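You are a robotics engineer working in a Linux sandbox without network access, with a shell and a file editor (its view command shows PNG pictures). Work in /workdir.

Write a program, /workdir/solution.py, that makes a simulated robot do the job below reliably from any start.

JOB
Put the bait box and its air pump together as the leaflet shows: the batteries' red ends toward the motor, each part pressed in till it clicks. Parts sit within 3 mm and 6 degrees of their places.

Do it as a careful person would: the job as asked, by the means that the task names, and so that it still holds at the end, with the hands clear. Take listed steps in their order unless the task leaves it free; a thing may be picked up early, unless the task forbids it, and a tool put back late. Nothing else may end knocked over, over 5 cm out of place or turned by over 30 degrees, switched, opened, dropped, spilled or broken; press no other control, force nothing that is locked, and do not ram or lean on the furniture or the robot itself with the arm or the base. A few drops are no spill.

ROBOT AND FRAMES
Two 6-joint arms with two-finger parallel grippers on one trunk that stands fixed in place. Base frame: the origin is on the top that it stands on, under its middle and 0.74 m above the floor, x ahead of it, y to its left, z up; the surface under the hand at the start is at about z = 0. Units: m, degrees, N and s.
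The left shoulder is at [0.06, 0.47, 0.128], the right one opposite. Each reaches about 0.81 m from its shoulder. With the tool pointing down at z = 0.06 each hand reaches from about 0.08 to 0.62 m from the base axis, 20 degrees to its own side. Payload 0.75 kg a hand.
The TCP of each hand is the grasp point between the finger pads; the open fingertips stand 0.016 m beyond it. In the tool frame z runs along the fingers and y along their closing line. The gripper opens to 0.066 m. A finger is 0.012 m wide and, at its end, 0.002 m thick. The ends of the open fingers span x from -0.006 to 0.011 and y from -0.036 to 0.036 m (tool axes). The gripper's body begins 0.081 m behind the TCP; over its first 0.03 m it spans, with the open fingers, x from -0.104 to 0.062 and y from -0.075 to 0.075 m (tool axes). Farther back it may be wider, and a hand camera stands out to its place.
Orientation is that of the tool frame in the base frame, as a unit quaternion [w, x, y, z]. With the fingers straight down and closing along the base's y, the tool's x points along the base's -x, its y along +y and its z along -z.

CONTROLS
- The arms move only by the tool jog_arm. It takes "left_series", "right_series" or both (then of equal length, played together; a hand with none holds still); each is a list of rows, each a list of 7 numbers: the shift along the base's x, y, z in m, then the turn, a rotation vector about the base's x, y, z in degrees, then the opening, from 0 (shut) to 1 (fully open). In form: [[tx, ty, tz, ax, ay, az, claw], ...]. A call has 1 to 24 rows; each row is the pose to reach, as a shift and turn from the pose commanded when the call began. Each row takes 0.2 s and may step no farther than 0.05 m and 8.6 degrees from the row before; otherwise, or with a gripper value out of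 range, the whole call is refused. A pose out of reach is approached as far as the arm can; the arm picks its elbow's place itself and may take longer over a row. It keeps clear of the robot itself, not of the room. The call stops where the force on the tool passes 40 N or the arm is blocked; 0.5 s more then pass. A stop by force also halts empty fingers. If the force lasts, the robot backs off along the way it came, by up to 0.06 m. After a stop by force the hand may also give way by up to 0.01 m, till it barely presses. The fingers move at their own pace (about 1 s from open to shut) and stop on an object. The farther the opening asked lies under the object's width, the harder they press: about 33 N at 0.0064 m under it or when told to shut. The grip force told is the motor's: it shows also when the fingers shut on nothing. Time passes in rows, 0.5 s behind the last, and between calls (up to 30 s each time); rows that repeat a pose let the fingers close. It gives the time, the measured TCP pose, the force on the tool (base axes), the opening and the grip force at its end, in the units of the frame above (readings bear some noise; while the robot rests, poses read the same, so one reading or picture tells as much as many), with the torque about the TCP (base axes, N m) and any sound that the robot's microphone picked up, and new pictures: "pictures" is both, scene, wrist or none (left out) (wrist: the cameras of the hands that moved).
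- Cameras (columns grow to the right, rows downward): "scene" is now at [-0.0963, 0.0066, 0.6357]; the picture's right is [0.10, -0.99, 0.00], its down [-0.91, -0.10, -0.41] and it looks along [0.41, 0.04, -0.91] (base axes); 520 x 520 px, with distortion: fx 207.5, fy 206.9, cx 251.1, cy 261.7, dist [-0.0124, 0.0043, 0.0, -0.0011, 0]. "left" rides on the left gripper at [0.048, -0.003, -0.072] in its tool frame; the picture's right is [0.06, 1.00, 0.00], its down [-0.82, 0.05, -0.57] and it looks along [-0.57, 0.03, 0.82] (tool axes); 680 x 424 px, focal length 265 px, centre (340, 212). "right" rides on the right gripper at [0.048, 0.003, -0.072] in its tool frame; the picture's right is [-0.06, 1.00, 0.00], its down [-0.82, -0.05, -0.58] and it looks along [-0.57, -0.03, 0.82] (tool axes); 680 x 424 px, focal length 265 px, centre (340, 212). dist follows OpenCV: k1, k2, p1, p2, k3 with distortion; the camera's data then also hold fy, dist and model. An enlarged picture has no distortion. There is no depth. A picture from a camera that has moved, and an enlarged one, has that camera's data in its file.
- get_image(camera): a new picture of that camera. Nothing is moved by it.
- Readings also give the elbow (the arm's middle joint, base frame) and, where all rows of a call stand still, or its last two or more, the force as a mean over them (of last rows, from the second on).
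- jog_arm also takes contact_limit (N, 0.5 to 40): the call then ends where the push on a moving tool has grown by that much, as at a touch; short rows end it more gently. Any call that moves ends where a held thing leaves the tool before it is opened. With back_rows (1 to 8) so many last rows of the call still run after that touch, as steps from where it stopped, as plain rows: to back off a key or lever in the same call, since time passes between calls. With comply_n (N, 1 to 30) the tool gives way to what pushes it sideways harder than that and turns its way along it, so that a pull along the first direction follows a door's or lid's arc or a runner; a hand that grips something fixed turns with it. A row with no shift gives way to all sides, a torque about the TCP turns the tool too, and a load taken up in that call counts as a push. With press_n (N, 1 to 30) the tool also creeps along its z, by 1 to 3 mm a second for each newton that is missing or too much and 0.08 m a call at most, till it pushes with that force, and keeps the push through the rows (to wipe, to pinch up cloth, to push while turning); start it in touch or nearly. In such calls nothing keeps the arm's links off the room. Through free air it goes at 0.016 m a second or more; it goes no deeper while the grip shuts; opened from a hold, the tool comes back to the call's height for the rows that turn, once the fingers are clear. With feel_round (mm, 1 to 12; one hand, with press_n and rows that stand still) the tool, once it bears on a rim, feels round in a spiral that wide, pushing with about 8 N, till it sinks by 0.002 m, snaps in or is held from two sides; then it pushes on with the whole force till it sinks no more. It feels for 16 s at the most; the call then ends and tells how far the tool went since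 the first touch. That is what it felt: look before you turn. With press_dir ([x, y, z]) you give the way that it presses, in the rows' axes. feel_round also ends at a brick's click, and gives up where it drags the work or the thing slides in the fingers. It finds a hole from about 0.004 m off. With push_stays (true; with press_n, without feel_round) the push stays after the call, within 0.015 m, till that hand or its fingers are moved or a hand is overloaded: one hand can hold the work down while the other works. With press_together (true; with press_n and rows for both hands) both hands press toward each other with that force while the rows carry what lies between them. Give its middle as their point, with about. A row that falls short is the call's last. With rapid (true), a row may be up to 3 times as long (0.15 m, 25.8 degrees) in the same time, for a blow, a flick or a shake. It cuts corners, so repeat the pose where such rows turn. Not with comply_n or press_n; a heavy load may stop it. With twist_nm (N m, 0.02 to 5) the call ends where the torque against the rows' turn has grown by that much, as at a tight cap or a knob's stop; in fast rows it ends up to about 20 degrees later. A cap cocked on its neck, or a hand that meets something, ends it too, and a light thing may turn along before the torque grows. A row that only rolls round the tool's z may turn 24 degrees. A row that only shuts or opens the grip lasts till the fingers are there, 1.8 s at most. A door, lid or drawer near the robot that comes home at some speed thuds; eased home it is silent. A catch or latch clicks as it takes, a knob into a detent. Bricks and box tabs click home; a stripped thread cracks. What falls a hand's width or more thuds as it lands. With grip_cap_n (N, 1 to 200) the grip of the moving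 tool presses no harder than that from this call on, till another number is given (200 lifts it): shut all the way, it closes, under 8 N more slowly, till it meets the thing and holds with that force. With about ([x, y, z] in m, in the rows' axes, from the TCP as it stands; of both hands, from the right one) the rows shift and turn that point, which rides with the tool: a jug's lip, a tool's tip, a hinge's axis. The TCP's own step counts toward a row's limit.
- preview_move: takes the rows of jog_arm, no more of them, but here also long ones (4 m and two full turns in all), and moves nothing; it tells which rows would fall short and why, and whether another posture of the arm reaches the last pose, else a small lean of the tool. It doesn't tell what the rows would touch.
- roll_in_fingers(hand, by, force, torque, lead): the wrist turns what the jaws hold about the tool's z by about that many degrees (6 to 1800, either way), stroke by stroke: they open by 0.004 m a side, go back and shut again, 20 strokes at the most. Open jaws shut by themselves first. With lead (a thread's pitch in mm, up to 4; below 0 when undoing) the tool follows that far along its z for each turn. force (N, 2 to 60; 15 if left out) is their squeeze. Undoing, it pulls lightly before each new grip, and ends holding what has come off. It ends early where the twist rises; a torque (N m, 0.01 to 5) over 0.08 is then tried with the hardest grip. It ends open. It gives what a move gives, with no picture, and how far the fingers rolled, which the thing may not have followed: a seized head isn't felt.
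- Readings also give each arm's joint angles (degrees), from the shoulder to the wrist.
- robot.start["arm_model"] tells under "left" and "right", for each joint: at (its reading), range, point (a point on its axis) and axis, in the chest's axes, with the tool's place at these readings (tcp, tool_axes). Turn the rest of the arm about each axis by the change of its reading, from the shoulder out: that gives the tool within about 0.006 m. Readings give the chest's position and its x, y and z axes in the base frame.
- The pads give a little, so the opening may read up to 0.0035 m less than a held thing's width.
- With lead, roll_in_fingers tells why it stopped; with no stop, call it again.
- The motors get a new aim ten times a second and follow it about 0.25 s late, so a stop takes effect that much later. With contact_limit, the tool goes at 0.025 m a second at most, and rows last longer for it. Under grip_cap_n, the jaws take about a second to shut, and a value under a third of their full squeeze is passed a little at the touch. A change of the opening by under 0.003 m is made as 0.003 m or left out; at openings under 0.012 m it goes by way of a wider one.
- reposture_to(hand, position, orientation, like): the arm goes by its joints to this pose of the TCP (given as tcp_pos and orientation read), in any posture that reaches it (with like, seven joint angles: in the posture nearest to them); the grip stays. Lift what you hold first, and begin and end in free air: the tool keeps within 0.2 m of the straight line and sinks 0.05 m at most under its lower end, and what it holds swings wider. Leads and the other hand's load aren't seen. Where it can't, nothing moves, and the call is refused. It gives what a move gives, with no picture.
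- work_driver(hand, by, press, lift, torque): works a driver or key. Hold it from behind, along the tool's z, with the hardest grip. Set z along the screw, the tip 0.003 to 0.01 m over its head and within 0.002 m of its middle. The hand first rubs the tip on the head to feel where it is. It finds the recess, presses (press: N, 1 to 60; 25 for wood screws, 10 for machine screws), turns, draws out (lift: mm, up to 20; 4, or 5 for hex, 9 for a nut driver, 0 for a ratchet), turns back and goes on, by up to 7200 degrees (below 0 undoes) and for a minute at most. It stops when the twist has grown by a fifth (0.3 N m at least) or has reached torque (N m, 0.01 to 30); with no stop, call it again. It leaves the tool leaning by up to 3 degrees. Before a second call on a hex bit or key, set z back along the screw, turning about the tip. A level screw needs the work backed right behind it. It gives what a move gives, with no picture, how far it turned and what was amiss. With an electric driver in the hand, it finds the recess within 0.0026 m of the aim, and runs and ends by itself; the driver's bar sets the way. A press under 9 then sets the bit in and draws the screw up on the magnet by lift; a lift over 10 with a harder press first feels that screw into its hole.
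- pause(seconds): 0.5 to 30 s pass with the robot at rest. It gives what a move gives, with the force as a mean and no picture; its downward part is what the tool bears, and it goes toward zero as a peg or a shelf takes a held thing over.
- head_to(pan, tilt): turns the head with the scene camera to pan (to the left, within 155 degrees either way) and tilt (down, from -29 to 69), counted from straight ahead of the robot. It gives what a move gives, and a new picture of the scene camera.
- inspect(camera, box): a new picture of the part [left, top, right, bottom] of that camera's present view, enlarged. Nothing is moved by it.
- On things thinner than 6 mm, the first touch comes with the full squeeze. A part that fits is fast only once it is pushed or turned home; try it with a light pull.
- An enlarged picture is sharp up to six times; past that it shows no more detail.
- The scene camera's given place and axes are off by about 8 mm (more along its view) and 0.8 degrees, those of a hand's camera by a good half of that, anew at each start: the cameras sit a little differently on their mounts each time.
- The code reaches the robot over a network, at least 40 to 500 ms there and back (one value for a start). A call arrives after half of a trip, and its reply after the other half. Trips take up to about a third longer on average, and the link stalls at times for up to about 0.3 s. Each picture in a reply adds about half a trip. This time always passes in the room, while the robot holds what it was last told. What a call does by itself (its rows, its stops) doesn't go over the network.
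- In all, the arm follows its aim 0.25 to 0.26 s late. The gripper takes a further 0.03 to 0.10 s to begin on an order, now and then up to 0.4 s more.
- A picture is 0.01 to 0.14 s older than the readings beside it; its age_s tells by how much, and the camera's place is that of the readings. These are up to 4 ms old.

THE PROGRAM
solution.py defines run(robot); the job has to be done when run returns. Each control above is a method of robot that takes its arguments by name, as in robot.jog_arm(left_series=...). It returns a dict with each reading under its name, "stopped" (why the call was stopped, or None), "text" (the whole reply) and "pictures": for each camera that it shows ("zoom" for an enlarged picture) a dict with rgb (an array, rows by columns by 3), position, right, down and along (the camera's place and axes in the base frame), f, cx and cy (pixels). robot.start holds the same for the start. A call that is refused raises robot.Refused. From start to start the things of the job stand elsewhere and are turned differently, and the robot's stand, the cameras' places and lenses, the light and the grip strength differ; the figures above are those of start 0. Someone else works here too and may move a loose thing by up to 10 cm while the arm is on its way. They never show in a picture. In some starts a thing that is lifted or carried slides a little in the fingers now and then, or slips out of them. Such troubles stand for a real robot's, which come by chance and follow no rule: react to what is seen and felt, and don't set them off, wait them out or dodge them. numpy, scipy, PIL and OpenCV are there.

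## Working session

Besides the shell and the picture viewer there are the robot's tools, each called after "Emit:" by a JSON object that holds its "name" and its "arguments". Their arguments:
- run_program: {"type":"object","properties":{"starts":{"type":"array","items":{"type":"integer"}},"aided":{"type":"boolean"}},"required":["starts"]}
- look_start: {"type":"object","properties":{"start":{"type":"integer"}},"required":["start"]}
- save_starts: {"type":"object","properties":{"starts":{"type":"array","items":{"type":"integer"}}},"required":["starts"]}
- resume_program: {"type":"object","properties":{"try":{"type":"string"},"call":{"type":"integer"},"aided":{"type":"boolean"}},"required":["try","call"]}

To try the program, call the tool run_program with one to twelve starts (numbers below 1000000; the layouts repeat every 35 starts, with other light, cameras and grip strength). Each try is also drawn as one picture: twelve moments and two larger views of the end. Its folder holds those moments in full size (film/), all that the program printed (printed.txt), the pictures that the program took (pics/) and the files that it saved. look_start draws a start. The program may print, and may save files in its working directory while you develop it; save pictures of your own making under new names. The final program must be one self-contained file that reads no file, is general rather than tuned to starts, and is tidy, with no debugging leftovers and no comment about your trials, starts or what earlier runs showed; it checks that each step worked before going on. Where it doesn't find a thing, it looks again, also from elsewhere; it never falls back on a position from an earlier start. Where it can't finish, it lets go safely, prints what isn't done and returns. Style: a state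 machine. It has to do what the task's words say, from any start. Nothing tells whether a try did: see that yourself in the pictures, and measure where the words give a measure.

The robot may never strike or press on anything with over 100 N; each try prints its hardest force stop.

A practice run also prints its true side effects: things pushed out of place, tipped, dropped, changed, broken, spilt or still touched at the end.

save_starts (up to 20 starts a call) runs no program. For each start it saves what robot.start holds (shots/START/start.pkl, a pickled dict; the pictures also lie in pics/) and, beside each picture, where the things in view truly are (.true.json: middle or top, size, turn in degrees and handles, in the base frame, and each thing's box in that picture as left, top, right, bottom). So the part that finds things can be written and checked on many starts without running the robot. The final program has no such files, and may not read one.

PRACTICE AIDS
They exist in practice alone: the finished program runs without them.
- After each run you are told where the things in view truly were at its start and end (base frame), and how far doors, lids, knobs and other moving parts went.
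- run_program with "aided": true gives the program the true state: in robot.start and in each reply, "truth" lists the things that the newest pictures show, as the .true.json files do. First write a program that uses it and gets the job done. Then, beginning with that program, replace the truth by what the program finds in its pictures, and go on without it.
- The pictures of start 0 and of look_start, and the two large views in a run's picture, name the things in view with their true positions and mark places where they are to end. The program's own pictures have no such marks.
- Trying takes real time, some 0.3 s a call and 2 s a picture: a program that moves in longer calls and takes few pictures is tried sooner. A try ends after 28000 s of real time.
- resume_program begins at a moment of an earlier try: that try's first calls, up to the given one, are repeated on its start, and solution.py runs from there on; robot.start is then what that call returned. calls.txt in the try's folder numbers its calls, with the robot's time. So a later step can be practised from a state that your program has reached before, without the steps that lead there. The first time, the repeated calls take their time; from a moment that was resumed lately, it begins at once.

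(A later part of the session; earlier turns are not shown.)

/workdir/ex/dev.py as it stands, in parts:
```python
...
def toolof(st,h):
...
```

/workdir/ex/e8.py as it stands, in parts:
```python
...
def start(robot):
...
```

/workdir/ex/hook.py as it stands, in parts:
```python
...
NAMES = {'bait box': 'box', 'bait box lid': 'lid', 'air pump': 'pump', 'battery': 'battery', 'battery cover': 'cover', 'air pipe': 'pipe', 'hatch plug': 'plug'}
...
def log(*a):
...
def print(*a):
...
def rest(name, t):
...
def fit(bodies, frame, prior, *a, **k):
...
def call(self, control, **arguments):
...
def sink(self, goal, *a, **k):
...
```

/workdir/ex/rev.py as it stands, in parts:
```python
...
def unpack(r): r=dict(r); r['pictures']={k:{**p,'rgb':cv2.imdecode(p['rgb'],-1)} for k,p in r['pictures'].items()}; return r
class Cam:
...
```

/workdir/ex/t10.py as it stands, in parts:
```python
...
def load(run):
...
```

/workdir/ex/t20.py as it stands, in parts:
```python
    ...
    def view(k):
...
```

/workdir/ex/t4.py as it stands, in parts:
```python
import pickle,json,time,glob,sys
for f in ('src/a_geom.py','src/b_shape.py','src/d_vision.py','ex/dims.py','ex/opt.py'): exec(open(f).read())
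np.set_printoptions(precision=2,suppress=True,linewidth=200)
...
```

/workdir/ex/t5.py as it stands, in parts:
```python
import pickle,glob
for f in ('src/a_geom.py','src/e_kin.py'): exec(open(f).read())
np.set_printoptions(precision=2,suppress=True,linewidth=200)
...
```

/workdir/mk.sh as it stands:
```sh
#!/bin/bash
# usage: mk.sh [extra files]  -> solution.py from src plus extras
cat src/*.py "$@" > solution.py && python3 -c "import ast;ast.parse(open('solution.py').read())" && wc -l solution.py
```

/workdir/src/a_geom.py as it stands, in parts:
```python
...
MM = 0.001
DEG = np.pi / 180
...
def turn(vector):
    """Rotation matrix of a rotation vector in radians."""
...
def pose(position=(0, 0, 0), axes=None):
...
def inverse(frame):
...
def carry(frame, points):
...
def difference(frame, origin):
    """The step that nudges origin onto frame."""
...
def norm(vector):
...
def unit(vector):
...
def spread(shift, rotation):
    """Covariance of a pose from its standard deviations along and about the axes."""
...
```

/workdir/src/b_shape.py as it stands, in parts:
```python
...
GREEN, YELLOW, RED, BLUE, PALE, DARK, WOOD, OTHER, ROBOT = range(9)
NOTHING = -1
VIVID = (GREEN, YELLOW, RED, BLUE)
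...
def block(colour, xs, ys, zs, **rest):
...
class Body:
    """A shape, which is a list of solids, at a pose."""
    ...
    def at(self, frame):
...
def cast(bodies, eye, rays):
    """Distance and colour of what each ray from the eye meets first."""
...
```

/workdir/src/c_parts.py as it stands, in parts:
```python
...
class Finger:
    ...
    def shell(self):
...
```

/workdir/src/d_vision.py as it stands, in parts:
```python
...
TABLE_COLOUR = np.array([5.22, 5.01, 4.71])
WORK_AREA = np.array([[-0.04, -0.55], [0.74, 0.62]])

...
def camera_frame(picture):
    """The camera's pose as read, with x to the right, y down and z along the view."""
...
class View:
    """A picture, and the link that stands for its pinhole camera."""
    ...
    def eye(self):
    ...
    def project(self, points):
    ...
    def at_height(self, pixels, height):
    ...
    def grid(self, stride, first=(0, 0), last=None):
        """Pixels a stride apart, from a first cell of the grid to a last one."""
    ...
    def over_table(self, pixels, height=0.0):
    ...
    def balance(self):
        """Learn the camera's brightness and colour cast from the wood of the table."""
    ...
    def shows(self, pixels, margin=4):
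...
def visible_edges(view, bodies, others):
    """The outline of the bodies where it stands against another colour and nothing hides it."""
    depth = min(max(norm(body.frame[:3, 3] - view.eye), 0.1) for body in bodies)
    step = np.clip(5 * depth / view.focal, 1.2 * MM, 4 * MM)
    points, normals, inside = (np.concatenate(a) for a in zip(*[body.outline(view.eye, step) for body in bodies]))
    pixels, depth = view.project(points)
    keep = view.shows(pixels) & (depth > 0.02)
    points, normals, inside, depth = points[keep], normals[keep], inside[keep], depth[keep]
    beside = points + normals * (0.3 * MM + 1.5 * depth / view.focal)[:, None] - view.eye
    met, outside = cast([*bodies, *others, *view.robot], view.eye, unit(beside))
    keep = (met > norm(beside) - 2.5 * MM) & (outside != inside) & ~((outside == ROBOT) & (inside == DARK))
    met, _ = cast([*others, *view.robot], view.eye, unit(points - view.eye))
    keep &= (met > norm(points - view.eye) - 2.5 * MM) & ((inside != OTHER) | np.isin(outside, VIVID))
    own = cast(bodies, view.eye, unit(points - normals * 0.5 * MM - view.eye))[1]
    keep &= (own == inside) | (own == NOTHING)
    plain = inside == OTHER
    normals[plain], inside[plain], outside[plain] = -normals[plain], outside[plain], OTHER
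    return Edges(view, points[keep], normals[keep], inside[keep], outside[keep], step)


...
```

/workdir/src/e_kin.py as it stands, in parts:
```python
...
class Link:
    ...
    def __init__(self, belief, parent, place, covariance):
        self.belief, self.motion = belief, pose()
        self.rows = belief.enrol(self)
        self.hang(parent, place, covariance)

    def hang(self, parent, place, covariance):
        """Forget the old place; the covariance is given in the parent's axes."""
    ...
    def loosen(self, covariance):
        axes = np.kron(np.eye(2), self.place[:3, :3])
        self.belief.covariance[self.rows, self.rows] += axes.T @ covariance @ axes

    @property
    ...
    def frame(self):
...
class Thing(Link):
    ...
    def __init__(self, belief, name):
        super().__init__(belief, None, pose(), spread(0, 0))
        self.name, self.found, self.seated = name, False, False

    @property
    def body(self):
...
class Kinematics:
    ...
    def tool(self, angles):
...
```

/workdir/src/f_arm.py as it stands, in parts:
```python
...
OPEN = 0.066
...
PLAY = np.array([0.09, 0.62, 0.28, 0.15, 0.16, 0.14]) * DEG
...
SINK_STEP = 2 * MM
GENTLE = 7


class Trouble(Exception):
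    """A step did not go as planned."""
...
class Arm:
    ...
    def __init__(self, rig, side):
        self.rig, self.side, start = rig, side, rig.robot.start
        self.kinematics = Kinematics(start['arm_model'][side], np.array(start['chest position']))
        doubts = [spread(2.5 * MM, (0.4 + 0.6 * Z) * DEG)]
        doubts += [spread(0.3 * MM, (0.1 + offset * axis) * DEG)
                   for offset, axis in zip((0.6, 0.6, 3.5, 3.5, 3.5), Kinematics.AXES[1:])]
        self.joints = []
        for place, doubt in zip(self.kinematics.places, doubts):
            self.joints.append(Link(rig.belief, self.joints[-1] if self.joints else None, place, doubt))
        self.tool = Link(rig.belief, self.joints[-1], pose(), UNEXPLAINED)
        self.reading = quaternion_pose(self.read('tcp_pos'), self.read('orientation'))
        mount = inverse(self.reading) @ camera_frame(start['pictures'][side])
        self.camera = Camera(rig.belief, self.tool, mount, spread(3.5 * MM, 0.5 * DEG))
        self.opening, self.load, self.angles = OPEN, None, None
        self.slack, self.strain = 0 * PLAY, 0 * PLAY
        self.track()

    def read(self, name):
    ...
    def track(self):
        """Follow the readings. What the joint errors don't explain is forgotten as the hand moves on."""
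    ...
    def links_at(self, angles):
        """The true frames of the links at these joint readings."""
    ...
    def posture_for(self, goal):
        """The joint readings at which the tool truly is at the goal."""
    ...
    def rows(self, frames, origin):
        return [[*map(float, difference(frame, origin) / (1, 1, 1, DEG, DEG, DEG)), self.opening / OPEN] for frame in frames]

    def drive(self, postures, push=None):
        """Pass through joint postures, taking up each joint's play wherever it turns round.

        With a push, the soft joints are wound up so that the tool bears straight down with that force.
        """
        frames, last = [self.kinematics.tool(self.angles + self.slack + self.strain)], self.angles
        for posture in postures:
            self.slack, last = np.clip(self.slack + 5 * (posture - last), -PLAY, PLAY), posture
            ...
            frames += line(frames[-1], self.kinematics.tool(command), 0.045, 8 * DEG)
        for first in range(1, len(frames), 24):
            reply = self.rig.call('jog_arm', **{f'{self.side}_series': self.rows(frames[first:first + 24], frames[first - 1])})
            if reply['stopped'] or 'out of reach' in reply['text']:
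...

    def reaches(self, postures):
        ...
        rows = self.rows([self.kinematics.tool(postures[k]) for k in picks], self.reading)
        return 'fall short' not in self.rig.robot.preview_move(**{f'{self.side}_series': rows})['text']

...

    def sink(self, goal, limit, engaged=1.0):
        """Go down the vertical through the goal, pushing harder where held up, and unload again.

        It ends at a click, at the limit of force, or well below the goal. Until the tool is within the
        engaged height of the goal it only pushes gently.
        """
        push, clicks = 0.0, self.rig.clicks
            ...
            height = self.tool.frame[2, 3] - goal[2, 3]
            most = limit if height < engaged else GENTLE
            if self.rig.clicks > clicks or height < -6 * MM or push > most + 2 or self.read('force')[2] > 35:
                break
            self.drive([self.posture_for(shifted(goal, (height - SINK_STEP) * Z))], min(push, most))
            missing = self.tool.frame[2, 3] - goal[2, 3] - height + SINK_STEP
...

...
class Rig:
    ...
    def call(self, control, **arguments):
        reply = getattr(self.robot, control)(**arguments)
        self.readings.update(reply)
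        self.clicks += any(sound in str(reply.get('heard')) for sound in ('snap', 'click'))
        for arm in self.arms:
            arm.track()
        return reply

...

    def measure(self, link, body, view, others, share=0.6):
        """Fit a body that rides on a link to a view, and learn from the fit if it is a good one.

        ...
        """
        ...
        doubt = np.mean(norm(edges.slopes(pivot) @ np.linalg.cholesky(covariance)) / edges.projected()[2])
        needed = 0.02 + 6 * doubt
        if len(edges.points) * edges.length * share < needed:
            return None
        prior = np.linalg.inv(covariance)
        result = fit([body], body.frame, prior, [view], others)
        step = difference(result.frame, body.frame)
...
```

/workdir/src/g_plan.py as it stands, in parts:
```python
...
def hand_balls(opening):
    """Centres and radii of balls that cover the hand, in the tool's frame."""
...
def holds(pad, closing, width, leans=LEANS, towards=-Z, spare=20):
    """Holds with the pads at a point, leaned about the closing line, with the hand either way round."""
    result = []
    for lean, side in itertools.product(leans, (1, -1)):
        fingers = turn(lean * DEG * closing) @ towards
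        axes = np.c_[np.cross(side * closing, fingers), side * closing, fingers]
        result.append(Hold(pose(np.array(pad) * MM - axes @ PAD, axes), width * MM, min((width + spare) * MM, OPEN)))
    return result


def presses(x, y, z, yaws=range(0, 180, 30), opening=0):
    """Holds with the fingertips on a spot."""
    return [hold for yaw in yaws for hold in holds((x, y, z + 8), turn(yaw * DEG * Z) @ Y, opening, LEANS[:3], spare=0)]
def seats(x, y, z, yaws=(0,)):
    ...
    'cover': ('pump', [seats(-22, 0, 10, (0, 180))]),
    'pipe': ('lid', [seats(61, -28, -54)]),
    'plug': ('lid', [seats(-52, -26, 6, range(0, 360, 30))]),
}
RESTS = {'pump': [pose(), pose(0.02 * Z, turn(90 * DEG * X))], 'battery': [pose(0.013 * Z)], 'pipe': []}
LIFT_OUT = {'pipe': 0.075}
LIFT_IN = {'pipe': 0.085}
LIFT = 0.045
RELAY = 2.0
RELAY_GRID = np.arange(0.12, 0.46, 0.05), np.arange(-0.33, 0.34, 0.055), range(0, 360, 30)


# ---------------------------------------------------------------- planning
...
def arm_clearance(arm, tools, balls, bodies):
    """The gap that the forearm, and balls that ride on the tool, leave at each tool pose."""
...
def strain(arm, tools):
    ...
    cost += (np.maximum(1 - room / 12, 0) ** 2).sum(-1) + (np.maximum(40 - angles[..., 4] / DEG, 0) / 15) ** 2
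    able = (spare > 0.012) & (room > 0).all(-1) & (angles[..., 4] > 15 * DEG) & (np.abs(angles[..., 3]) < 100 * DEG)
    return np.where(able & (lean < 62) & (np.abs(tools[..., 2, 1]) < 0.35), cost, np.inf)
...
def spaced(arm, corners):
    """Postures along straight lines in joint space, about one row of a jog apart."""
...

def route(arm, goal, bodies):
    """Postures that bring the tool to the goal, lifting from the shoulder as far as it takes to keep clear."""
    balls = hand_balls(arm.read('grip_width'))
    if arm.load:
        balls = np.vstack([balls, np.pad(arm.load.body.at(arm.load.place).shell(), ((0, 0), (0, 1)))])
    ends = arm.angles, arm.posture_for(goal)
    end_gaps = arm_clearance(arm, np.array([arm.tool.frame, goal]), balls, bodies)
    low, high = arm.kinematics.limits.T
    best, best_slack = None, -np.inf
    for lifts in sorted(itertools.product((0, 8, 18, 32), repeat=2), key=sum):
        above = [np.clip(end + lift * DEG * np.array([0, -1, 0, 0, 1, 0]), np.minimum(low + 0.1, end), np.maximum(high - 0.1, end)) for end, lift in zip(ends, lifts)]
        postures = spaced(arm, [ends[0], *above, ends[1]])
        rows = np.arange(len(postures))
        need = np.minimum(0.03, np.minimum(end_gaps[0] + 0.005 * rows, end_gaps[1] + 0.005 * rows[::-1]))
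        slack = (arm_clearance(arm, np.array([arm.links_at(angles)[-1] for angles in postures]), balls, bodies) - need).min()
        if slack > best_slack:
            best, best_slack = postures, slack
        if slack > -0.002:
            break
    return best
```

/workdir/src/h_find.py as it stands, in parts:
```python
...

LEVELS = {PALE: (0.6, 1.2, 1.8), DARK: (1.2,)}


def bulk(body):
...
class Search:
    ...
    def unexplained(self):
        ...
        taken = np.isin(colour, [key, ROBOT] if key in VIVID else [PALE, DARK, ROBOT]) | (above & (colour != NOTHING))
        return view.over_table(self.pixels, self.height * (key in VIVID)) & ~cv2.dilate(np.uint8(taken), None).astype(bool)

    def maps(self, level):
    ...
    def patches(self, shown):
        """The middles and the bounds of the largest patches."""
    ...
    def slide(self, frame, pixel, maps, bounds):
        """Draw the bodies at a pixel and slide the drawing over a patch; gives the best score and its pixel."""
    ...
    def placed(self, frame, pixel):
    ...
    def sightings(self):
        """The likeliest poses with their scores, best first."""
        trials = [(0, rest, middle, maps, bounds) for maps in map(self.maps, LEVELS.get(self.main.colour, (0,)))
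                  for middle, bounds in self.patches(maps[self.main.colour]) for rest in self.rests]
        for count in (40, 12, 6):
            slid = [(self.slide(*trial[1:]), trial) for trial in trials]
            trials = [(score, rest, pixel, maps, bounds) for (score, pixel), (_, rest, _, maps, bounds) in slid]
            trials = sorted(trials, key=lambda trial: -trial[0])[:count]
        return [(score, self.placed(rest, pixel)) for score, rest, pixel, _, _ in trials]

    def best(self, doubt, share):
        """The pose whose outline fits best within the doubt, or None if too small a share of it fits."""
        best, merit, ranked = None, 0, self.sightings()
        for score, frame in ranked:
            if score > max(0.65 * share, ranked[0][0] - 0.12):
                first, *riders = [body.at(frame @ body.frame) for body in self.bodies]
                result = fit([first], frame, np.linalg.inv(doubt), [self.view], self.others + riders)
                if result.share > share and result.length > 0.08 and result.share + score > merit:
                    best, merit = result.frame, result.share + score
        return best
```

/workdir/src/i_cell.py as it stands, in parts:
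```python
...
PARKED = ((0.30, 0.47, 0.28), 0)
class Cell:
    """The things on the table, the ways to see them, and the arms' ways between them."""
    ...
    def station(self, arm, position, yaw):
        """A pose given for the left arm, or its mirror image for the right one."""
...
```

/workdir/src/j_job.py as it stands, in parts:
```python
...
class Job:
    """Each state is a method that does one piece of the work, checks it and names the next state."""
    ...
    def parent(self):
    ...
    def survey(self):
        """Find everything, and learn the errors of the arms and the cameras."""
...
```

```bash
cd /workdir && cat > ex/sub.py <<'E'
def sub(path, *pairs):
    path='/workdir/'+path; s=open(path).read()
    for a,b in pairs:
        if a not in s: print('!!! NOT FOUND in',path,':',a[:90]); continue
        s=s.replace(a,b)
    open(path,'w').write(s)
def cut(path, first, last, new):
    path='/workdir/'+path; s=open(path).read(); a=s.index(first); b=s.index(last,a) if last else len(s)
    open(path,'w').write(s[:a]+new+s[b:])
E
python3 - <<'E'
exec(open('/workdir/ex/sub.py').read())
sub('src/e_kin.py',
 ('''        self.belief, self.motion = belief, pose()
''','''        self.belief, self.motion, self.pivot = belief, pose(), np.zeros(3)
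'''),
 ('''        axes = np.kron(np.eye(2), self.place[:3, :3])
        self.belief.covariance[self.rows, self.rows] += axes.T @ covariance @ axes
''','''        """Allow for more shift, and for more turn about the pivot."""
        axes = np.kron(np.eye(2), self.place[:3, :3].T)
        axes[:3, 3:] = np.cross(self.pivot, self.place[:3, :3]).T
        self.belief.covariance[self.rows, self.rows] += axes @ covariance @ axes.T
'''),
 ('''        self.name, self.found, self.seated = name, False, False
''','''        self.name, self.found, self.doubted = name, False, False
        self.seat, self.seated = None, False

    @property
    def root(self):
        """The thing on the table or in a hand that this one rides on, or the thing itself."""
        return self.parent.root if isinstance(self.parent, Thing) else self

    def put(self, parent, frame, covariance):
        self.hang(parent, inverse(parent.frame) @ frame if parent else frame, covariance)
'''))
sub('src/f_arm.py',("GENTLE = 7\n",""),
 ("        self.slack, self.strain = 0 * PLAY, 0 * PLAY\n        self.track()","        self.slack, self.strain, self.shunned = 0 * PLAY, 0 * PLAY, []\n        self.track()"),
 ('''        return [[*map(float, difference(frame, origin) / (1, 1, 1, DEG, DEG, DEG)), self.opening / OPEN] for frame in frames]
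''','''        """Rows of a jog, whose rotation vectors run on past a half turn."""
        steps = np.array([difference(frame, origin) for frame in frames])
        for before, vector in zip(steps[:, 3:], steps[1:, 3:]):
            vector[:] = min(vector, vector - 2 * np.pi * unit(vector), key=lambda choice: norm(choice - before))
        return [[*map(float, step / (1, 1, 1, DEG, DEG, DEG)), self.opening / OPEN] for step in steps]
'''),
 ("range(1, len(frames), 24)","range(1, len(frames), 20)"),("frames[first:first + 24]","frames[first:first + 20]"),
 ("self.rig.robot.preview_move(**{f'{self.side}_series': rows})['text']","self.rig.call('preview_move', **{f'{self.side}_series': rows})['text']"),
 ('''    def sink(self, goal, limit, engaged=1.0):
        """Go down the vertical through the goal, pushing harder where held up, and unload again.

        It ends at a click, at the limit of force, or well below the goal. Until the tool is within the
        engaged height of the goal it only pushes gently.
        """''','''    def sink(self, goal, limit, beyond=0.0):
        """Go down the vertical through the goal, pushing harder where held up, and unload again.

        It ends at a click, at the limit of force, or that far beyond the goal; it tells whether it clicked.
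        """'''),
 ('''            most = limit if height < engaged else GENTLE
            if self.rig.clicks > clicks or height < -6 * MM or push > most + 2 or self.read('force')[2] > 35:
''','''            if self.rig.clicks > clicks or height < -beyond or push > limit + 2 or self.read('force')[2] > 36:
'''),("min(push, most)","min(push, limit)"),
 ('''        reply = getattr(self.robot, control)(**arguments)
''','''        try:
            reply = getattr(self.robot, control)(**arguments)
        except self.robot.Refused as refusal:
            raise Trouble(f'{control} was refused: {refusal}') from refusal
'''),
 ("def measure(self, link, body, view, others, share=0.6):","def measure(self, link, body, view, others, share=0.6, search=True):"),
 ("needed = 0.02 + 6 * doubt\n","needed = 0.02 + 6 * doubt * search\n"),
 ("result = fit([body], body.frame, prior, [view], others)","result = fit([body], body.frame, prior, [view], others, search)"))
sub('src/h_find.py',
 ('''        trials = [(0, rest, middle, maps, bounds) for maps in map(self.maps, LEVELS.get(self.main.colour, (0,)))
                  for middle, bounds in self.patches(maps[self.main.colour]) for rest in self.rests]
        for count in (40, 12, 6):
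            slid = [(self.slide(*trial[1:]), trial) for trial in trials]
            trials = [(score, rest, pixel, maps, bounds) for (score, pixel), (_, rest, _, maps, bounds) in slid]
            trials = sorted(trials, key=lambda trial: -trial[0])[:count]
        return [(score, self.placed(rest, pixel)) for score, rest, pixel, _, _ in trials]
''','''        result = []
        for maps in map(self.maps, LEVELS.get(self.main.colour, (0,))):
            for middle, bounds in self.patches(maps[self.main.colour]):
                trials = [(0, middle, rest) for rest in self.rests]
                for count in (12, 6, 4):
                    trials = [(*self.slide(rest, pixel, maps, bounds), rest) for _, pixel, rest in trials]
                    trials = sorted(trials, key=lambda trial: -trial[0])[:count]
                result += [(score, self.placed(rest, pixel)) for score, pixel, rest in trials]
        return sorted(result, key=lambda sighting: -sighting[0])[:16]
'''),
 ('''    def best(self, doubt, share):
        """The pose whose outline fits best within the doubt, or None if too small a share of it fits."""''','''    def best(self, share):
        """The resting pose whose outline fits best, or None if too small a share of it fits."""'''),
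 ("np.linalg.inv(doubt)","np.linalg.inv(ROUGHLY)"),("ranked[0][0] - 0.12","ranked[0][0] - 0.15"),
 ('''                    best, merit = result.frame, result.share + score
''','''                    pixel = self.view.project(carry(result.frame, self.main.frame[:3, 3]))[0]
                    best = self.placed(pose(axes=turn(difference(result.frame, frame)[5] * Z)) @ frame, pixel)
                    merit = result.share + score
'''),
 ("LEVELS = {PALE: (0.6, 1.2, 1.8), DARK: (1.2,)}\n","""LEVELS = {PALE: (0.6, 1.2, 1.8), DARK: (1.2,)}
ROUGHLY = spread((6 * MM, 6 * MM, 8 * MM), (1 * DEG, 1 * DEG, 8 * DEG))
"""))
sub('src/g_plan.py',
 ("'pipe': ('lid', [seats(61, -28, -54)]),","'pipe': ('pump', [seats(61, -66, -68)]),"),
 ('''RESTS = {'pump': [pose(), pose(0.02 * Z, turn(90 * DEG * X))], 'battery': [pose(0.013 * Z)], 'pipe': []}
''','''IN_STAND = pose(0.0088 * Z, turn(-3 * DEG * X))
RESTS = {'pump': [pose(), pose(0.02 * Z, turn(90 * DEG * X))], 'battery': [pose(0.013 * Z)], 'pipe': []}
'''),
 ('''    able = (spare > 0.012)''','''    for frame, toll in arm.shunned:
        near = (norm(tools[..., :3, 3] - frame[:3, 3]) < 0.03) & ((tools[..., :3, :3] * frame[:3, :3]).sum((-1, -2)) > 2.95)
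        cost += np.where(near, toll, 0)
    able = (spare > 0.012)'''),
 ("RELAY = 2.0\n","""RELAY = 2.0
SHRUG = np.array([0, -1, 0, 0, 1, 0]) * DEG
LOW_THINGS = Body('low things', [block(OTHER, (-100, 800), (-600, 600), (-40, 40))])
"""))
cut('src/g_plan.py',"def route(",None,'''def route(arm, goal, bodies):
    """Postures that bring the tool to the goal, lifting from the shoulder as far as it takes to keep clear."""
    balls = hand_balls(arm.read('grip_width'))
    if arm.load:
        balls = np.vstack([balls, np.pad(arm.load.body.at(arm.load.place).shell(), ((0, 0), (0, 1)))])

    def gaps(tools):
        return np.array([arm_clearance(arm, np.array(tools), balls, group) for group in (bodies, [LOW_THINGS])]).T

    ends, end_gaps = (arm.angles, arm.posture_for(goal)), gaps([arm.tool.frame, goal])
    low, high = arm.kinematics.limits.T
    best, best_slack = None, -np.inf
    for lifts in sorted(itertools.product((0, 8, 18, 32), repeat=2), key=sum):
        above = [np.clip(end + lift * SHRUG, np.minimum(low + 0.1, end), np.maximum(high - 0.1, end))
                 for end, lift in zip(ends, lifts)]
        postures = spaced(arm, [ends[0], *above, ends[1]])
        ramp = 0.005 * np.arange(len(postures))[:, None]
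        need = np.minimum(0.03, np.minimum(end_gaps[0] + ramp, end_gaps[1] + ramp[::-1]))
        slack = (gaps([arm.links_at(angles)[-1] for angles in postures]) - need).min()
        if slack > best_slack:
            best, best_slack = postures, slack
        if slack > -0.002:
            break
    return best
''')
E
./mk.sh ex/hook.py
cat > ex/t22.py <<'E'
# replay the survey from a tape
exec(open('/workdir/ex/rev.py').read())
os.makedirs('/tmp/rp%s'%sys.argv[1],exist_ok=True); _rest=rest; os.chdir('/tmp/rp%s'%sys.argv[1]); open('log.txt','w'); exec(open('/workdir/ex/hook.py').read())
class Robot:
    class Refused(Exception): pass
    def __init__(s,n):
        st,t=pickle.load(open(f'/workdir/runs/015_start{n}/tape.pkl','rb')); s.start=unpack(st); s.t=[unpack(r) for c,r in t]; s.k=0; s.hand={'left':4,'right':7}
    def head_to(s,**a): return s.t[0]
    def inspect(s,**a): s.k+=1; return s.t[min(s.k,3)]
    def get_image(s,camera):
        r=dict(s.t[s.hand[camera]]); s.hand[camera]+=1
        T=camera_frame(r['pictures'][camera])@inverse(camera_frame(s.start['pictures'][camera]))@toolof(s.start,camera)
        r[camera+'_tcp_pos']=T[:3,3]; r[camera+'_orientation']=np.roll(Rotation.from_matrix(T[:3,:3]).as_quat(),1); return r
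Cell.travel=lambda *a,**k: None
_l=Cell.locate; Cell.locate=lambda s,t,v,closer=False:_l(s,t,v,False)
for s in map(int,sys.argv[1:]):
    robot=Robot(s); job=Job(robot); t0=time.time(); log('START',s)
    for a in job.rig.arms:
        P=job.cell.station(a,*PARKED); job.rig.readings[a.side+'_tcp_pos']=P[:3,3]; job.rig.readings[a.side+'_orientation']=np.roll(Rotation.from_matrix(P[:3,:3]).as_quat(),1)
    state=job.survey()
    T=[(NAMES[t['name']],rest(NAMES[t['name']],t)) for t in robot.t[0]['truth'] if t['name'] in NAMES]; out=[]
    for p in job.cell.parts:
        d=min([difference(p.frame,F)/U for n,F in T if n==p.name],key=lambda d:norm(d[:3])); out.append('%s%s %s'%(p.name[:3],'?' if p.doubted else '',np.round(d[[0,1,2,5]]).astype(int)) if p.found else 'NO '+p.name)
    builtins.print(s,state.name,job.cell.leaflet.found,'%.0fs'%(time.time()-t0),' '.join(out),flush=True)
E
export OMP_NUM_THREADS=1; (python3 ex/t22.py 0 1 2 3 4 5 > /tmp/a.txt 2>&1 & python3 ex/t22.py 6 7 8 9 10 11 > /tmp/b.txt 2>&1; wait); cat /tmp/a.txt /tmp/b.txt
```

```text
1888 solution.py
0 CHOOSE True 14s box [ -1   0   0 179] lid [ 2 -1  0 -1] pum [-5 -1  0 -1] cov [  5  -4   0 179] plu [   0   -5    0 -121] bat [ 0 -3  0 -1] bat [-6 -5  0  0] pip [-4 -7  0 -1]
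1 CHOOSE True 12s box [3 5 1 0] lid [1 7 0 0] pum [1 4 0 0] cov [ 3  6  0 -1] plu [   2    5    0 -103] bat [2 4 0 0] bat [2 4 0 0] pip? [  33  361   -1 -115]
2 CHOOSE True 10s box [  -1    2    1 -180] lid [-1  3  0  1] pum [-1  1  0  0] cov [0 4 0 1] plu [-1  3  0 70] bat [0 1 0 1] bat [-1  1  0  0] pip [-1  0 -1  0]
3 CHOOSE True 10s box [3 3 0 0] lid [4 4 0 0] pum [1 2 0 0] cov [  4   3   0 179] plu [  2   2   0 -77] bat [2 3 0 0] bat [2 1 0 0] pip [ 2  1 -1 -1]
4 CHOOSE True 10s box [6 1 1 0] lid [4 2 0 0] pum [ 6 -1  0  0] cov [  5   3   0 180] plu [  7   3   0 170] bat [6 1 0 0] bat [ 6 -1  0  0] pip [ 9 -1 -1  1]
5 CHOOSE True 10s box [0 4 1 1] lid [-5  4  0  1] pum [-1 -1  0  1] cov [-3 12  0  1] plu [-4  7  0 15] bat [1 1 0 1] bat [1 5 0 0] pip? [ 120   58    1 -178]
6 CHOOSE True 11s box [ 4 -1  0  0] lid [5 1 0 0] pum [ 2 -2  0  0] cov [7 1 0 0] plu [  6   0   0 -85] bat [ 5 -1  0 -1] bat [ 2 -1  0  0] pip [ 1 -2 -1  0]
7 CHOOSE True 9s box [   8   -1    0 -180] lid [6 2 0 0] pum [ 7 -3  0  0] cov [   8    2    0 -180] plu [  8   0   0 -76] bat [8 1 0 0] bat [ 6 -1  0  0] pip [ 9 -2 -1  0]
8 CHOOSE True 11s box [-2 -1  1  0] lid [-2  0  0 -1] pum [-3 -4  0  0] cov [  0  -1   0 180] plu [-1 -1  0 82] bat [-1 -4  0 -1] bat [-1 -3  0  0] pip [-3 -4  1 -1]
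9 CHOOSE True 8s box [3 4 0 0] lid [1 9 0 1] pum [4 2 0 0] cov [3 6 0 1] plu [   2    6    0 -175] bat [5 5 0 1] bat [6 2 0 0] pip [ 6  3 -1  0]
10 CHOOSE True 9s box [   2   -2    0 -180] lid [ 4 -2  0  0] pum [ 2 -3  0  0] cov [   5   -1    0 -180] plu [   4    0    0 -164] bat [ 2 -3  0 -1] bat [ 3 -3  0  1] pip [ 1 -4  0  0]
11 CHOOSE True 11s box [  4   1   0 180] lid [4 2 0 0] pum [ 3  0  0 -1] cov [3 2 0 0] plu [  4   2   0 121] bat [3 1 0 1] bat [3 0 0 0] pip [ 4 -1 -1 -1]
```

```bash
cd /tmp/rp0 && grep -n -E "START|locate pipe|NO-pipe" log.txt | cut -c1-260 | sed -n 1,40p; grep -A1 "locate pipe \[" log.txt | cut -c1-100
```

```text
1:START 0
19:  locate pipe False 1.5s
27:  locate pipe False 0.1s
32:  locate pipe [ 437 -287    8]/[ -2   1 -91] 1.3s
34:  look 15 left: fing 0.91/164 d2.1,0.4 x0; lid 0.96/812 d10.6,2.6 x0; cove 1.00/92 d0.4,0.0 x0; plug 0.94/232 d3.2,0.3 x1; batt 0.78/144 d0.4,0.2 x0; NO-pipe 0.25/96 d3.4,0.6 x2; box 1.00/360 d1.3,0.2 x2
41:START 1
62:  locate pipe [314  54   8]/[  0  -3 170] 3.3s
68:  look 35 left: fing 0.99/179 d4.7,0.1 x1; box 0.93/396 d14.7,4.2 x1; lid 0.96/436 d1.8,0.3 x0; cove 1.00/384 d1.3,0.3 x0; plug 0.92/96 d2.6,0.5 x2; batt 1.00/52 d2.8,0.5 x4; NO-pipe 0.00/0 d2.1,0.8 x0
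69:  look 36 left: fing 1.00/180 d0.0,0.0 x0; box 0.96/624 d3.7,0.2 x2; lid 0.97/360 d1.4,0.1 x1; pump 0.81/748 d1.1,0.2 x0; plug 0.96/96 d1.6,0.1 x2; batt 0.86/76 d0.6,0.1 x0; NO-batt 0.57/48 d0.4,0.1 x0; NO-pipe 0.12/20 d2.9,1.4 x1
75:START 2
96:  locate pipe [ 335 -232    8]/[ -3   1 -91] 2.4s
106:  look 57 left: fing 0.96/173 d5.5,0.3 x2; lid 0.98/868 d11.2,2.2 x0; cove 0.86/96 d0.7,0.1 x0; plug 0.98/228 d2.3,0.4 x1; batt 0.64/116 d1.1,0.3 x0; batt 0.83/152 d0.5,0.2 x0; NO-pipe 0.50/56 d1.1,0.1 x0; box 0.96/312 d0.5,0.1 x0
113:START 3
134:  locate pipe [ 331 -241    8]/[ -2   1 -72] 2.2s
149:START 4
170:  locate pipe False 0.6s
176:  locate pipe False 0.1s
180:  locate pipe [ 408 -306    7]/[ -2   1 -91] 2.1s
182:  look 101 left: fing 0.99/179 d3.5,0.1 x1; box 0.93/400 d8.5,2.2 x0; lid 0.99/628 d4.0,0.7 x5; cove 1.00/184 d2.0,0.4 x3; batt 0.92/96 d4.0,0.7 x8; NO-pipe 0.15/60 d2.9,0.2 x0
183:  look 102 left: fing 1.00/180 d0.1,0.1 x0; box 0.98/692 d7.5,0.3 x8; lid 0.98/244 d0.9,0.1 x1; pump 0.87/552 d1.7,0.3 x4; batt 0.82/148 d1.4,0.4 x1; batt 0.83/152 d0.1,0.0 x0; NO-pipe 0.40/100 d3.7,0.6 x1
189:START 5
210:  locate pipe [ 496 -232    9]/[-5  1 75] 1.8s
214:  look 120 left: fing 0.98/177 d5.9,0.4 x3; lid 0.89/620 d50.1,5.3 x4; cove 1.00/64 d8.8,0.9 x5; plug 1.00/200 d2.9,0.1 x1; batt 0.82/128 d1.7,0.3 x1; NO-pipe 0.00/0 d0.5,0.2 x0; box 0.95/368 d3.7,0.3 x14
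215:  look 121 left: fing 1.00/180 d0.1,0.1 x0; box 0.95/608 d3.8,0.7 x5; lid 0.98/536 d1.2,0.2 x2; pump 0.96/608 d3.6,0.3 x3; plug 1.00/176 d6.3,0.1 x11; batt 0.61/92 d0.4,0.2 x0; NO-pipe 0.06/8 d12.9,1.4 x19
217:  look 123 right: fing 1.00/180 d6.2,0.2 x3; box 0.96/440 d12.4,5.4 x2; pump 0.87/632 d5.7,0.3 x7; cove 1.00/384 d6.0,0.4 x4; plug 0.71/100 d2.1,0.1 x1; batt 0.87/164 d2.7,0.3 x11; batt 0.76/140 d2.6,0.5 x5; NO-pipe 0.06/8 d7.5,3.2 x2
219:  look 125 right: fing 1.00/180 d0.1,0.1 x0; box 1.00/328 d3.5,0.2 x2; plug 0.76/52 d0.5,0.1 x0; NO-pipe 0.09/16 d5.5,2.0 x2
  locate pipe [ 437 -287    8]/[ -2   1 -91] 1.3s
  look 14 scene: pipe 0.99/340 d6.4,1.1 x0
--
  locate pipe [314  54   8]/[  0  -3 170] 3.3s
  look 32 scene: pipe 0.80/96 d2.8,1.4 x0
--
  locate pipe [ 335 -232    8]/[ -3   1 -91] 2.4s
  look 52 scene: pipe 0.92/324 d5.6,1.3 x0
--
  locate pipe [ 331 -241    8]/[ -2   1 -72] 2.2s
  look 74 scene: pipe 0.98/356 d4.8,0.9 x0
--
  locate pipe [ 408 -306    7]/[ -2   1 -91] 2.1s
  look 100 scene: pipe 0.98/340 d6.5,1.2 x0
--
  locate pipe [ 496 -232    9]/[-5  1 75] 1.8s
  look 118 scene: pipe 0.73/120 d9.2,3.8 x3
```

```bash
cd /tmp/rp0 && python3 -c "
import cv2,numpy as np
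ims=[cv2.imread('o%03d.jpg'%k) for k in (32,118,101,102)]
cv2.imwrite('/workdir/v/a.png',np.vstack([np.hstack([np.pad(i,((0,0),(0,160),(0,0))) for i in ims[:2]]),np.hstack(ims[2:])]))"
```

```text
(no output)
```

View /workdir/v/a.png

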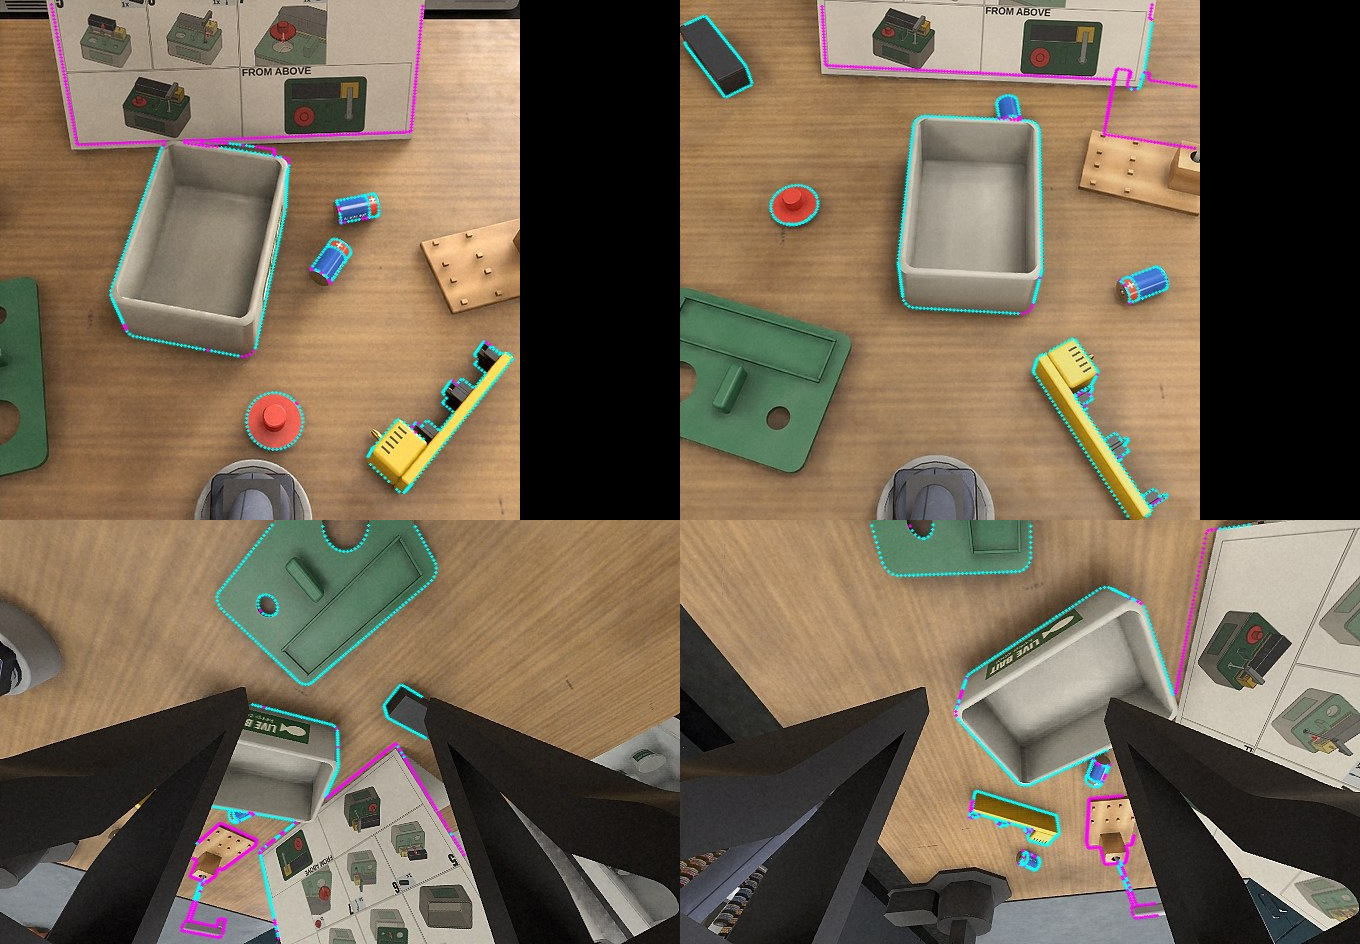

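```bash
cd /workdir && python3 - <<'E'
exec(open('/workdir/ex/rev.py').read())
for s in (0,3,4,7,9):
    st,tape=pickle.load(open(f'runs/015_start{s}/tape.pkl','rb')); p=unpack(tape[0][1])['pictures']['scene']; v=View(p,Cam(camera_frame(p))); v.balance()
    px=v.grid(1); m=((v.logs[...,0]-v.logs[...,2])>.2).astype(np.uint8); n,lab,stt,_=cv2.connectedComponentsWithStats(cv2.morphologyEx(m,cv2.MORPH_OPEN,np.ones((5,5)))); k=1+stt[1:,4].argmax()
    P=v.at_height(px[lab==k],0); mid=P[(P[:,0]>.25)&(P[:,0]<.45)]
    print(s,np.percentile(P[:,0],[.1,99.7]),np.percentile(mid[:,1],[.2,99.8]))
E
python3 - <<'E'
exec(open('/workdir/ex/sub.py').read())
sub('src/d_vision.py',("WORK_AREA = np.array([[-0.04, -0.55], [0.74, 0.62]])","WORK_AREA = np.array([[-0.08, -0.52], [0.80, 0.64]])"),
("    own = cast(bodies,","    keep &= np.isin(inside, VIVID) | (outside != NOTHING) | view.over_table(pixels[near])\n    own = cast(bodies,"),
("""    keep = view.shows(pixels) & (depth > 0.02)
    points, normals, inside, depth = points[keep], normals[keep], inside[keep], depth[keep]
""","""    near = view.shows(pixels) & (depth > 0.02)
    points, normals, inside, depth = points[near], normals[near], inside[near], depth[near]
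"""))
sub('src/h_find.py',("""        return view.over_table(self.pixels, self.height * (key in VIVID)) & ~cv2.dilate(np.uint8(taken), None).astype(bool)
""","""        taken = cv2.dilate(np.uint8(taken), None, iterations=1 if key in VIVID else 12 // self.stride)
        return view.over_table(self.pixels, self.height * (key in VIVID)) & (taken == 0)
"""),
("result.length > 0.08 and","result.length > least and"),
("        best, merit, ranked = None, 0, self.sightings()\n","        best, merit, ranked = None, 0, self.sightings()\n        least = 0.08 if self.main.colour in VIVID else 0.18\n"))
E
export OMP_NUM_THREADS=1; (python3 ex/t22.py 0 1 2 3 4 5 > /tmp/a.txt 2>&1 & python3 ex/t22.py 6 7 8 9 10 11 > /tmp/b.txt 2>&1; wait); cat /tmp/a.txt /tmp/b.txt; cat /tmp/rp0/log.txt /tmp/rp6/log.txt | grep -o "NO-[a-z]*" | sort | uniq -c
```

```text
0 [-0.07  0.76] [-0.54  0.65]
3 [-0.17  0.66] [-0.56  0.63]
4 [-0.07  0.77] [-0.55  0.64]
7 [-0.07  0.77] [-0.56  0.64]
9 [-0.08  0.75] [-0.56  0.63]
0 CHOOSE True 10s box [ -1   0   0 179] lid [ 2  0  0 -1] pum [-5 -1  0 -1] cov [  5  -4   0 179] plu [   0   -5    0 -121] bat [ 0 -3  0 -1] bat [-6 -5  0  0] pip [-4 -6  0 -1]
1 CHOOSE True 13s box [3 5 1 0] lid [1 7 0 0] pum [1 4 0 0] cov [ 3  6  0 -1] plu [   1    5    0 -103] bat [2 4 0 0] bat [2 4 0 0] pip [2 4 0 0]
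2 CHOOSE True 9s box [  -1    2    1 -180] lid [-1  3  0  1] pum [-1  1  0  0] cov [0 4 0 1] plu [-1  3  0 70] bat [0 1 0 1] bat [-1  1  0  0] pip [-1  0  0  0]
3 CHOOSE True 12s box [3 4 0 0] lid [4 4 0 0] pum [1 2 0 0] cov [  4   3   0 179] plu [  2   2   0 -77] bat [2 3 0 0] bat [2 1 0 0] pip [ 2  1 -1 -1]
4 CHOOSE True 9s box [6 1 1 0] lid [4 2 0 0] pum [ 6 -1  0  0] cov [  6   3   0 180] plu [  7   3   0 170] bat [6 1 0 0] bat [ 6 -1  0  0] pip [7 0 0 1]
5 CHOOSE True 9s box [-1  4  1  1] lid [-6  4  0  1] pum [-1 -1  0  1] cov [-3 12  0  1] plu [-4  7  0 15] bat [1 1 0 1] bat [1 5 0 0] pip [ 2  2 -1  1]
6 CHOOSE True 9s box [ 4 -1  0  0] lid [5 1 0 0] pum [ 2 -1  0  0] cov [6 1 0 0] plu [  6   0   0 -85] bat [ 4  0  0 -1] bat [2 0 0 0] pip [ 1 -2 -1  0]
7 CHOOSE True 8s box [   8   -1    0 -180] lid [5 2 0 0] pum [ 7 -2  0  0] cov [   7    2    0 -180] plu [  8   0   0 -76] bat [8 1 0 0] bat [ 6 -1  0  0] pip [ 8 -2 -1  0]
8 CHOOSE True 9s box [-2 -1  1  0] lid [-2  0  0 -1] pum [-3 -3  0  0] cov [  0  -1   0 180] plu [-1 -1  0 82] bat [-1 -3  0  0] bat [-1 -3  0  0] pip [-3 -4  1 -1]
9 CHOOSE True 10s box [3 4 0 0] lid [1 9 0 1] pum [4 2 0 0] cov [3 6 0 1] plu [   2    6    0 -175] bat [5 5 0 1] bat [6 2 0 0] pip [6 4 0 0]
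10 CHOOSE True 11s box [   2   -2    0 -180] lid [ 4 -2  0  0] pum [ 2 -3  0  0] cov [   5   -1    0 -180] plu [   4    0    0 -164] bat [ 2 -3  0 -1] bat [ 3 -3  0  1] pip [ 1 -4  0  0]
11 CHOOSE True 9s box [  4   1   0 180] lid [4 2 0 0] pum [ 3  0  0 -1] cov [3 2 0 0] plu [  4   2   0 121] bat [3 1 0 1] bat [3 0 0 0] pip [ 2  0  0 -1]
      4 NO-batt
      2 NO-pipe
```

```bash
cd /workdir && sed -i 's/WORK_AREA = np.array(\[\[-0.08, -0.52\], \[0.80, 0.64\]\])/WORK_AREA = np.array([[-0.06, -0.54], [0.75, 0.63]])/' src/d_vision.py && ./mk.sh ex/hook.py
```

```text
1891 solution.py
```

Emit:
{"name": "run_program", "arguments": {"starts": [0,1,2,4], "aided": true}}

```text
start 0: the program ran to its end; ended at 579 s after 497 calls; force stops 0; side effects: none; picture: runs/016_start0/film.png
truly, at the start (base frame, m): bait box middle [0.191, 0.009, 0.043], turned -178.0 degrees; bait box lid middle [0.264, 0.24, 0.019], turned -22.0 degrees; air pump middle [0.132, -0.223, 0.02], turned 55.0 degrees; battery middle [0.365, 0.028, 0.013], turned 72.0 degrees; battery middle [0.313, -0.291, 0.013], turned 130.0 degrees; battery cover middle [0.503, 0.295, 0.017], turned -48.0 degrees; air pipe middle [0.464, -0.286, 0.077], turned -91.0 degrees; hatch plug middle [0.448, -0.051, 0.015], turned 121.0 degrees; parts stand middle [0.43, -0.235, 0.025], turned -91.0 degrees
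truly, at the end (base frame, m): bait box middle [0.191, 0.006, 0.043], turned -177.0 degrees; bait box lid middle [0.191, 0.006, 0.097], turned 3.0 degrees; air pump middle [0.189, 0.044, 0.12], turned 3.0 degrees; battery cover middle [0.167, 0.043, 0.119], turned -177.0 degrees; air pipe middle [0.252, 0.014, 0.094], turned 3.0 degrees; hatch plug middle [0.14, -0.022, 0.1], turned -178.0 degrees; parts stand middle [0.43, -0.236, 0.025], turned -90.0 degrees
All parts are clicked in.
| lid(l4) insert | pump(r25) set_down | pump(l17) insert press | battery(l3) insert | battery(r1) insert | cover(l0) insert | pipe(r6) insert | plug(r44) insert finish calls 497

start 1: the program ran to its end; ended at 112 s after 102 calls; force stops 1, the hardest at 49 N; side effects: bait box is still touched; picture: runs/016_start1/film.png
truly, at the start (base frame, m): bait box middle [0.268, 0.05, 0.043], turned 169.0 degrees; bait box lid middle [0.135, 0.281, 0.019], turned 13.0 degrees; air pump middle [0.106, -0.173, 0.02], turned 136.0 degrees; battery middle [0.266, -0.082, 0.013], turned -34.0 degrees; battery middle [0.336, -0.116, 0.013], turned -77.0 degrees; battery cover middle [0.354, 0.352, 0.017], turned 32.0 degrees; air pipe middle [0.316, -0.303, 0.077], turned -75.0 degrees; hatch plug middle [0.093, -0.019, 0.015], turned 103.0 degrees; bait box leaflet middle [0.532, 0.021, 0.133], turned -88.0 degrees; parts stand middle [0.269, -0.263, 0.025], turned -75.0 degrees
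truly, at the end (base frame, m): bait box middle [0.223, 0.069, 0.053], turned -154.0 degrees; bait box lid middle [0.135, 0.281, 0.019], turned 13.0 degrees; air pump middle [0.106, -0.173, 0.02], turned 136.0 degrees; battery middle [0.266, -0.082, 0.013], turned -34.0 degrees; battery middle [0.336, -0.116, 0.013], turned -77.0 degrees; battery cover middle [0.354, 0.352, 0.017], turned 32.0 degrees; air pipe middle [0.316, -0.303, 0.077], turned -75.0 degrees; hatch plug middle [0.093, -0.019, 0.015], turned 103.0 degrees; parts stand middle [0.269, -0.263, 0.025], turned -75.0 degrees; bait box leaflet middle [0.532, 0.021, 0.133], turned -88.0 degrees
Not clicked in: lid, pump, battery, battery, cover, pipe, plug. Last trouble: the left arm stopped in row 4 (left hand): the force on the tool passed its limit at 49 N (the readings are from after the stop); the commanded pose is now the measured one.
| box(l15) refit- !the box is not seen in the hand! recover refit+ set_down !the left hand met something! recover refit+ set_down !the left hand met something! recover refit- !the box is not seen in the hand! recover refit- !the box is not seen in the hand! recover refit- !the box is not seen in the hand! recover refit- !the box is not seen in the hand! recover refit- !the box is not seen in the hand! recover refit- !the box is not seen in the hand! recover refit- !the box is not seen in the hand! recover refit- !the box is not seen in the hand! recover refit- !the box is not seen in the hand! recover refit- !the box is not seen in the hand! finish set_down !the left arm stopped in row 4 (left hand): the force on the tool passe! !the left arm stopped in row 4 (left hand): the force on the tool passe! calls 102

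start 2: the program ran to its end; ended at 594 s after 504 calls; force stops 0; side effects: none; picture: runs/016_start2/film.png
truly, at the start (base frame, m): bait box middle [0.255, 0.043, 0.043], turned -123.0 degrees; bait box lid middle [0.276, 0.313, 0.019], turned 39.0 degrees; air pump middle [0.189, -0.204, 0.02], turned -88.0 degrees; battery middle [0.462, -0.261, 0.013], turned -22.0 degrees; battery middle [0.42, -0.035, 0.013], turned 109.0 degrees; battery cover middle [0.479, 0.332, 0.017], turned 2.0 degrees; air pipe middle [0.361, -0.23, 0.077], turned -92.0 degrees; hatch plug middle [0.467, 0.22, 0.015], turned -70.0 degrees; parts stand middle [0.328, -0.178, 0.025], turned -92.0 degrees; bait box leaflet middle [0.645, 0.032, 0.133], turned -88.0 degrees
truly, at the end (base frame, m): bait box middle [0.255, 0.043, 0.043], turned -122.0 degrees; bait box lid middle [0.255, 0.043, 0.097], turned -122.0 degrees; air pump middle [0.287, 0.023, 0.12], turned -122.0 degrees; battery cover middle [0.299, 0.042, 0.119], turned 58.0 degrees; air pipe middle [0.226, -0.011, 0.094], turned -122.0 degrees; hatch plug middle [0.26, 0.101, 0.1], turned -103.0 degrees; parts stand middle [0.329, -0.179, 0.025], turned -91.0 degrees
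All parts are clicked in.
| lid(l0) insert | pump(r18) insert press | battery(r7) !the right arm would fall short! recover | battery(l3) insert | battery(r2) set_down | battery(r3) insert | cover(l0) insert | pipe(r1) insert | plug(l40) insert finish calls 504

start 4: the program ran to its end; ended at 894 s after 659 calls; force stops 0; side effects: none; picture: runs/016_start4/film.png
truly, at the start (base frame, m): bait box middle [0.32, 0.063, 0.043], turned 24.0 degrees; bait box lid middle [0.245, 0.298, 0.019], turned -97.0 degrees; air pump middle [0.218, -0.19, 0.02], turned -35.0 degrees; battery middle [0.226, -0.341, 0.013], turned 131.0 degrees; battery middle [0.372, -0.099, 0.013], turned -106.0 degrees; battery cover middle [0.464, 0.266, 0.017], turned -169.0 degrees; air pipe middle [0.435, -0.303, 0.077], turned -93.0 degrees; hatch plug middle [0.598, 0.268, 0.015], turned -170.0 degrees; parts stand middle [0.403, -0.251, 0.025], turned -93.0 degrees; bait box leaflet middle [0.579, -0.015, 0.133], turned -90.0 degrees
truly, at the end (base frame, m): bait box middle [0.188, 0.008, 0.043], turned 75.0 degrees; bait box lid middle [0.188, 0.008, 0.097], turned -105.0 degrees; air pump middle [0.225, -0.002, 0.12], turned -104.0 degrees; battery cover middle [0.23, 0.019, 0.119], turned -104.0 degrees; air pipe middle [0.177, -0.053, 0.094], turned -105.0 degrees; hatch plug middle [0.176, 0.064, 0.1], turned -150.0 degrees; parts stand middle [0.402, -0.252, 0.025], turned -92.0 degrees
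All parts are clicked in.
| box(l1) refit+ set_down | lid(l0) !the left arm stopped in row 5 (left hand): the held thing left the too! recover search | lid(l0) insert press | pump(r24) set_down | pump(r18) insert press | battery(r3) insert | battery(r3) !the right arm stopped in row 5 (right hand): the held thing left the t! recover search | battery(r3) insert | cover(l0) insert | pipe(r1) insert insert insert insert insert | plug(l15) insert finish calls 659
```

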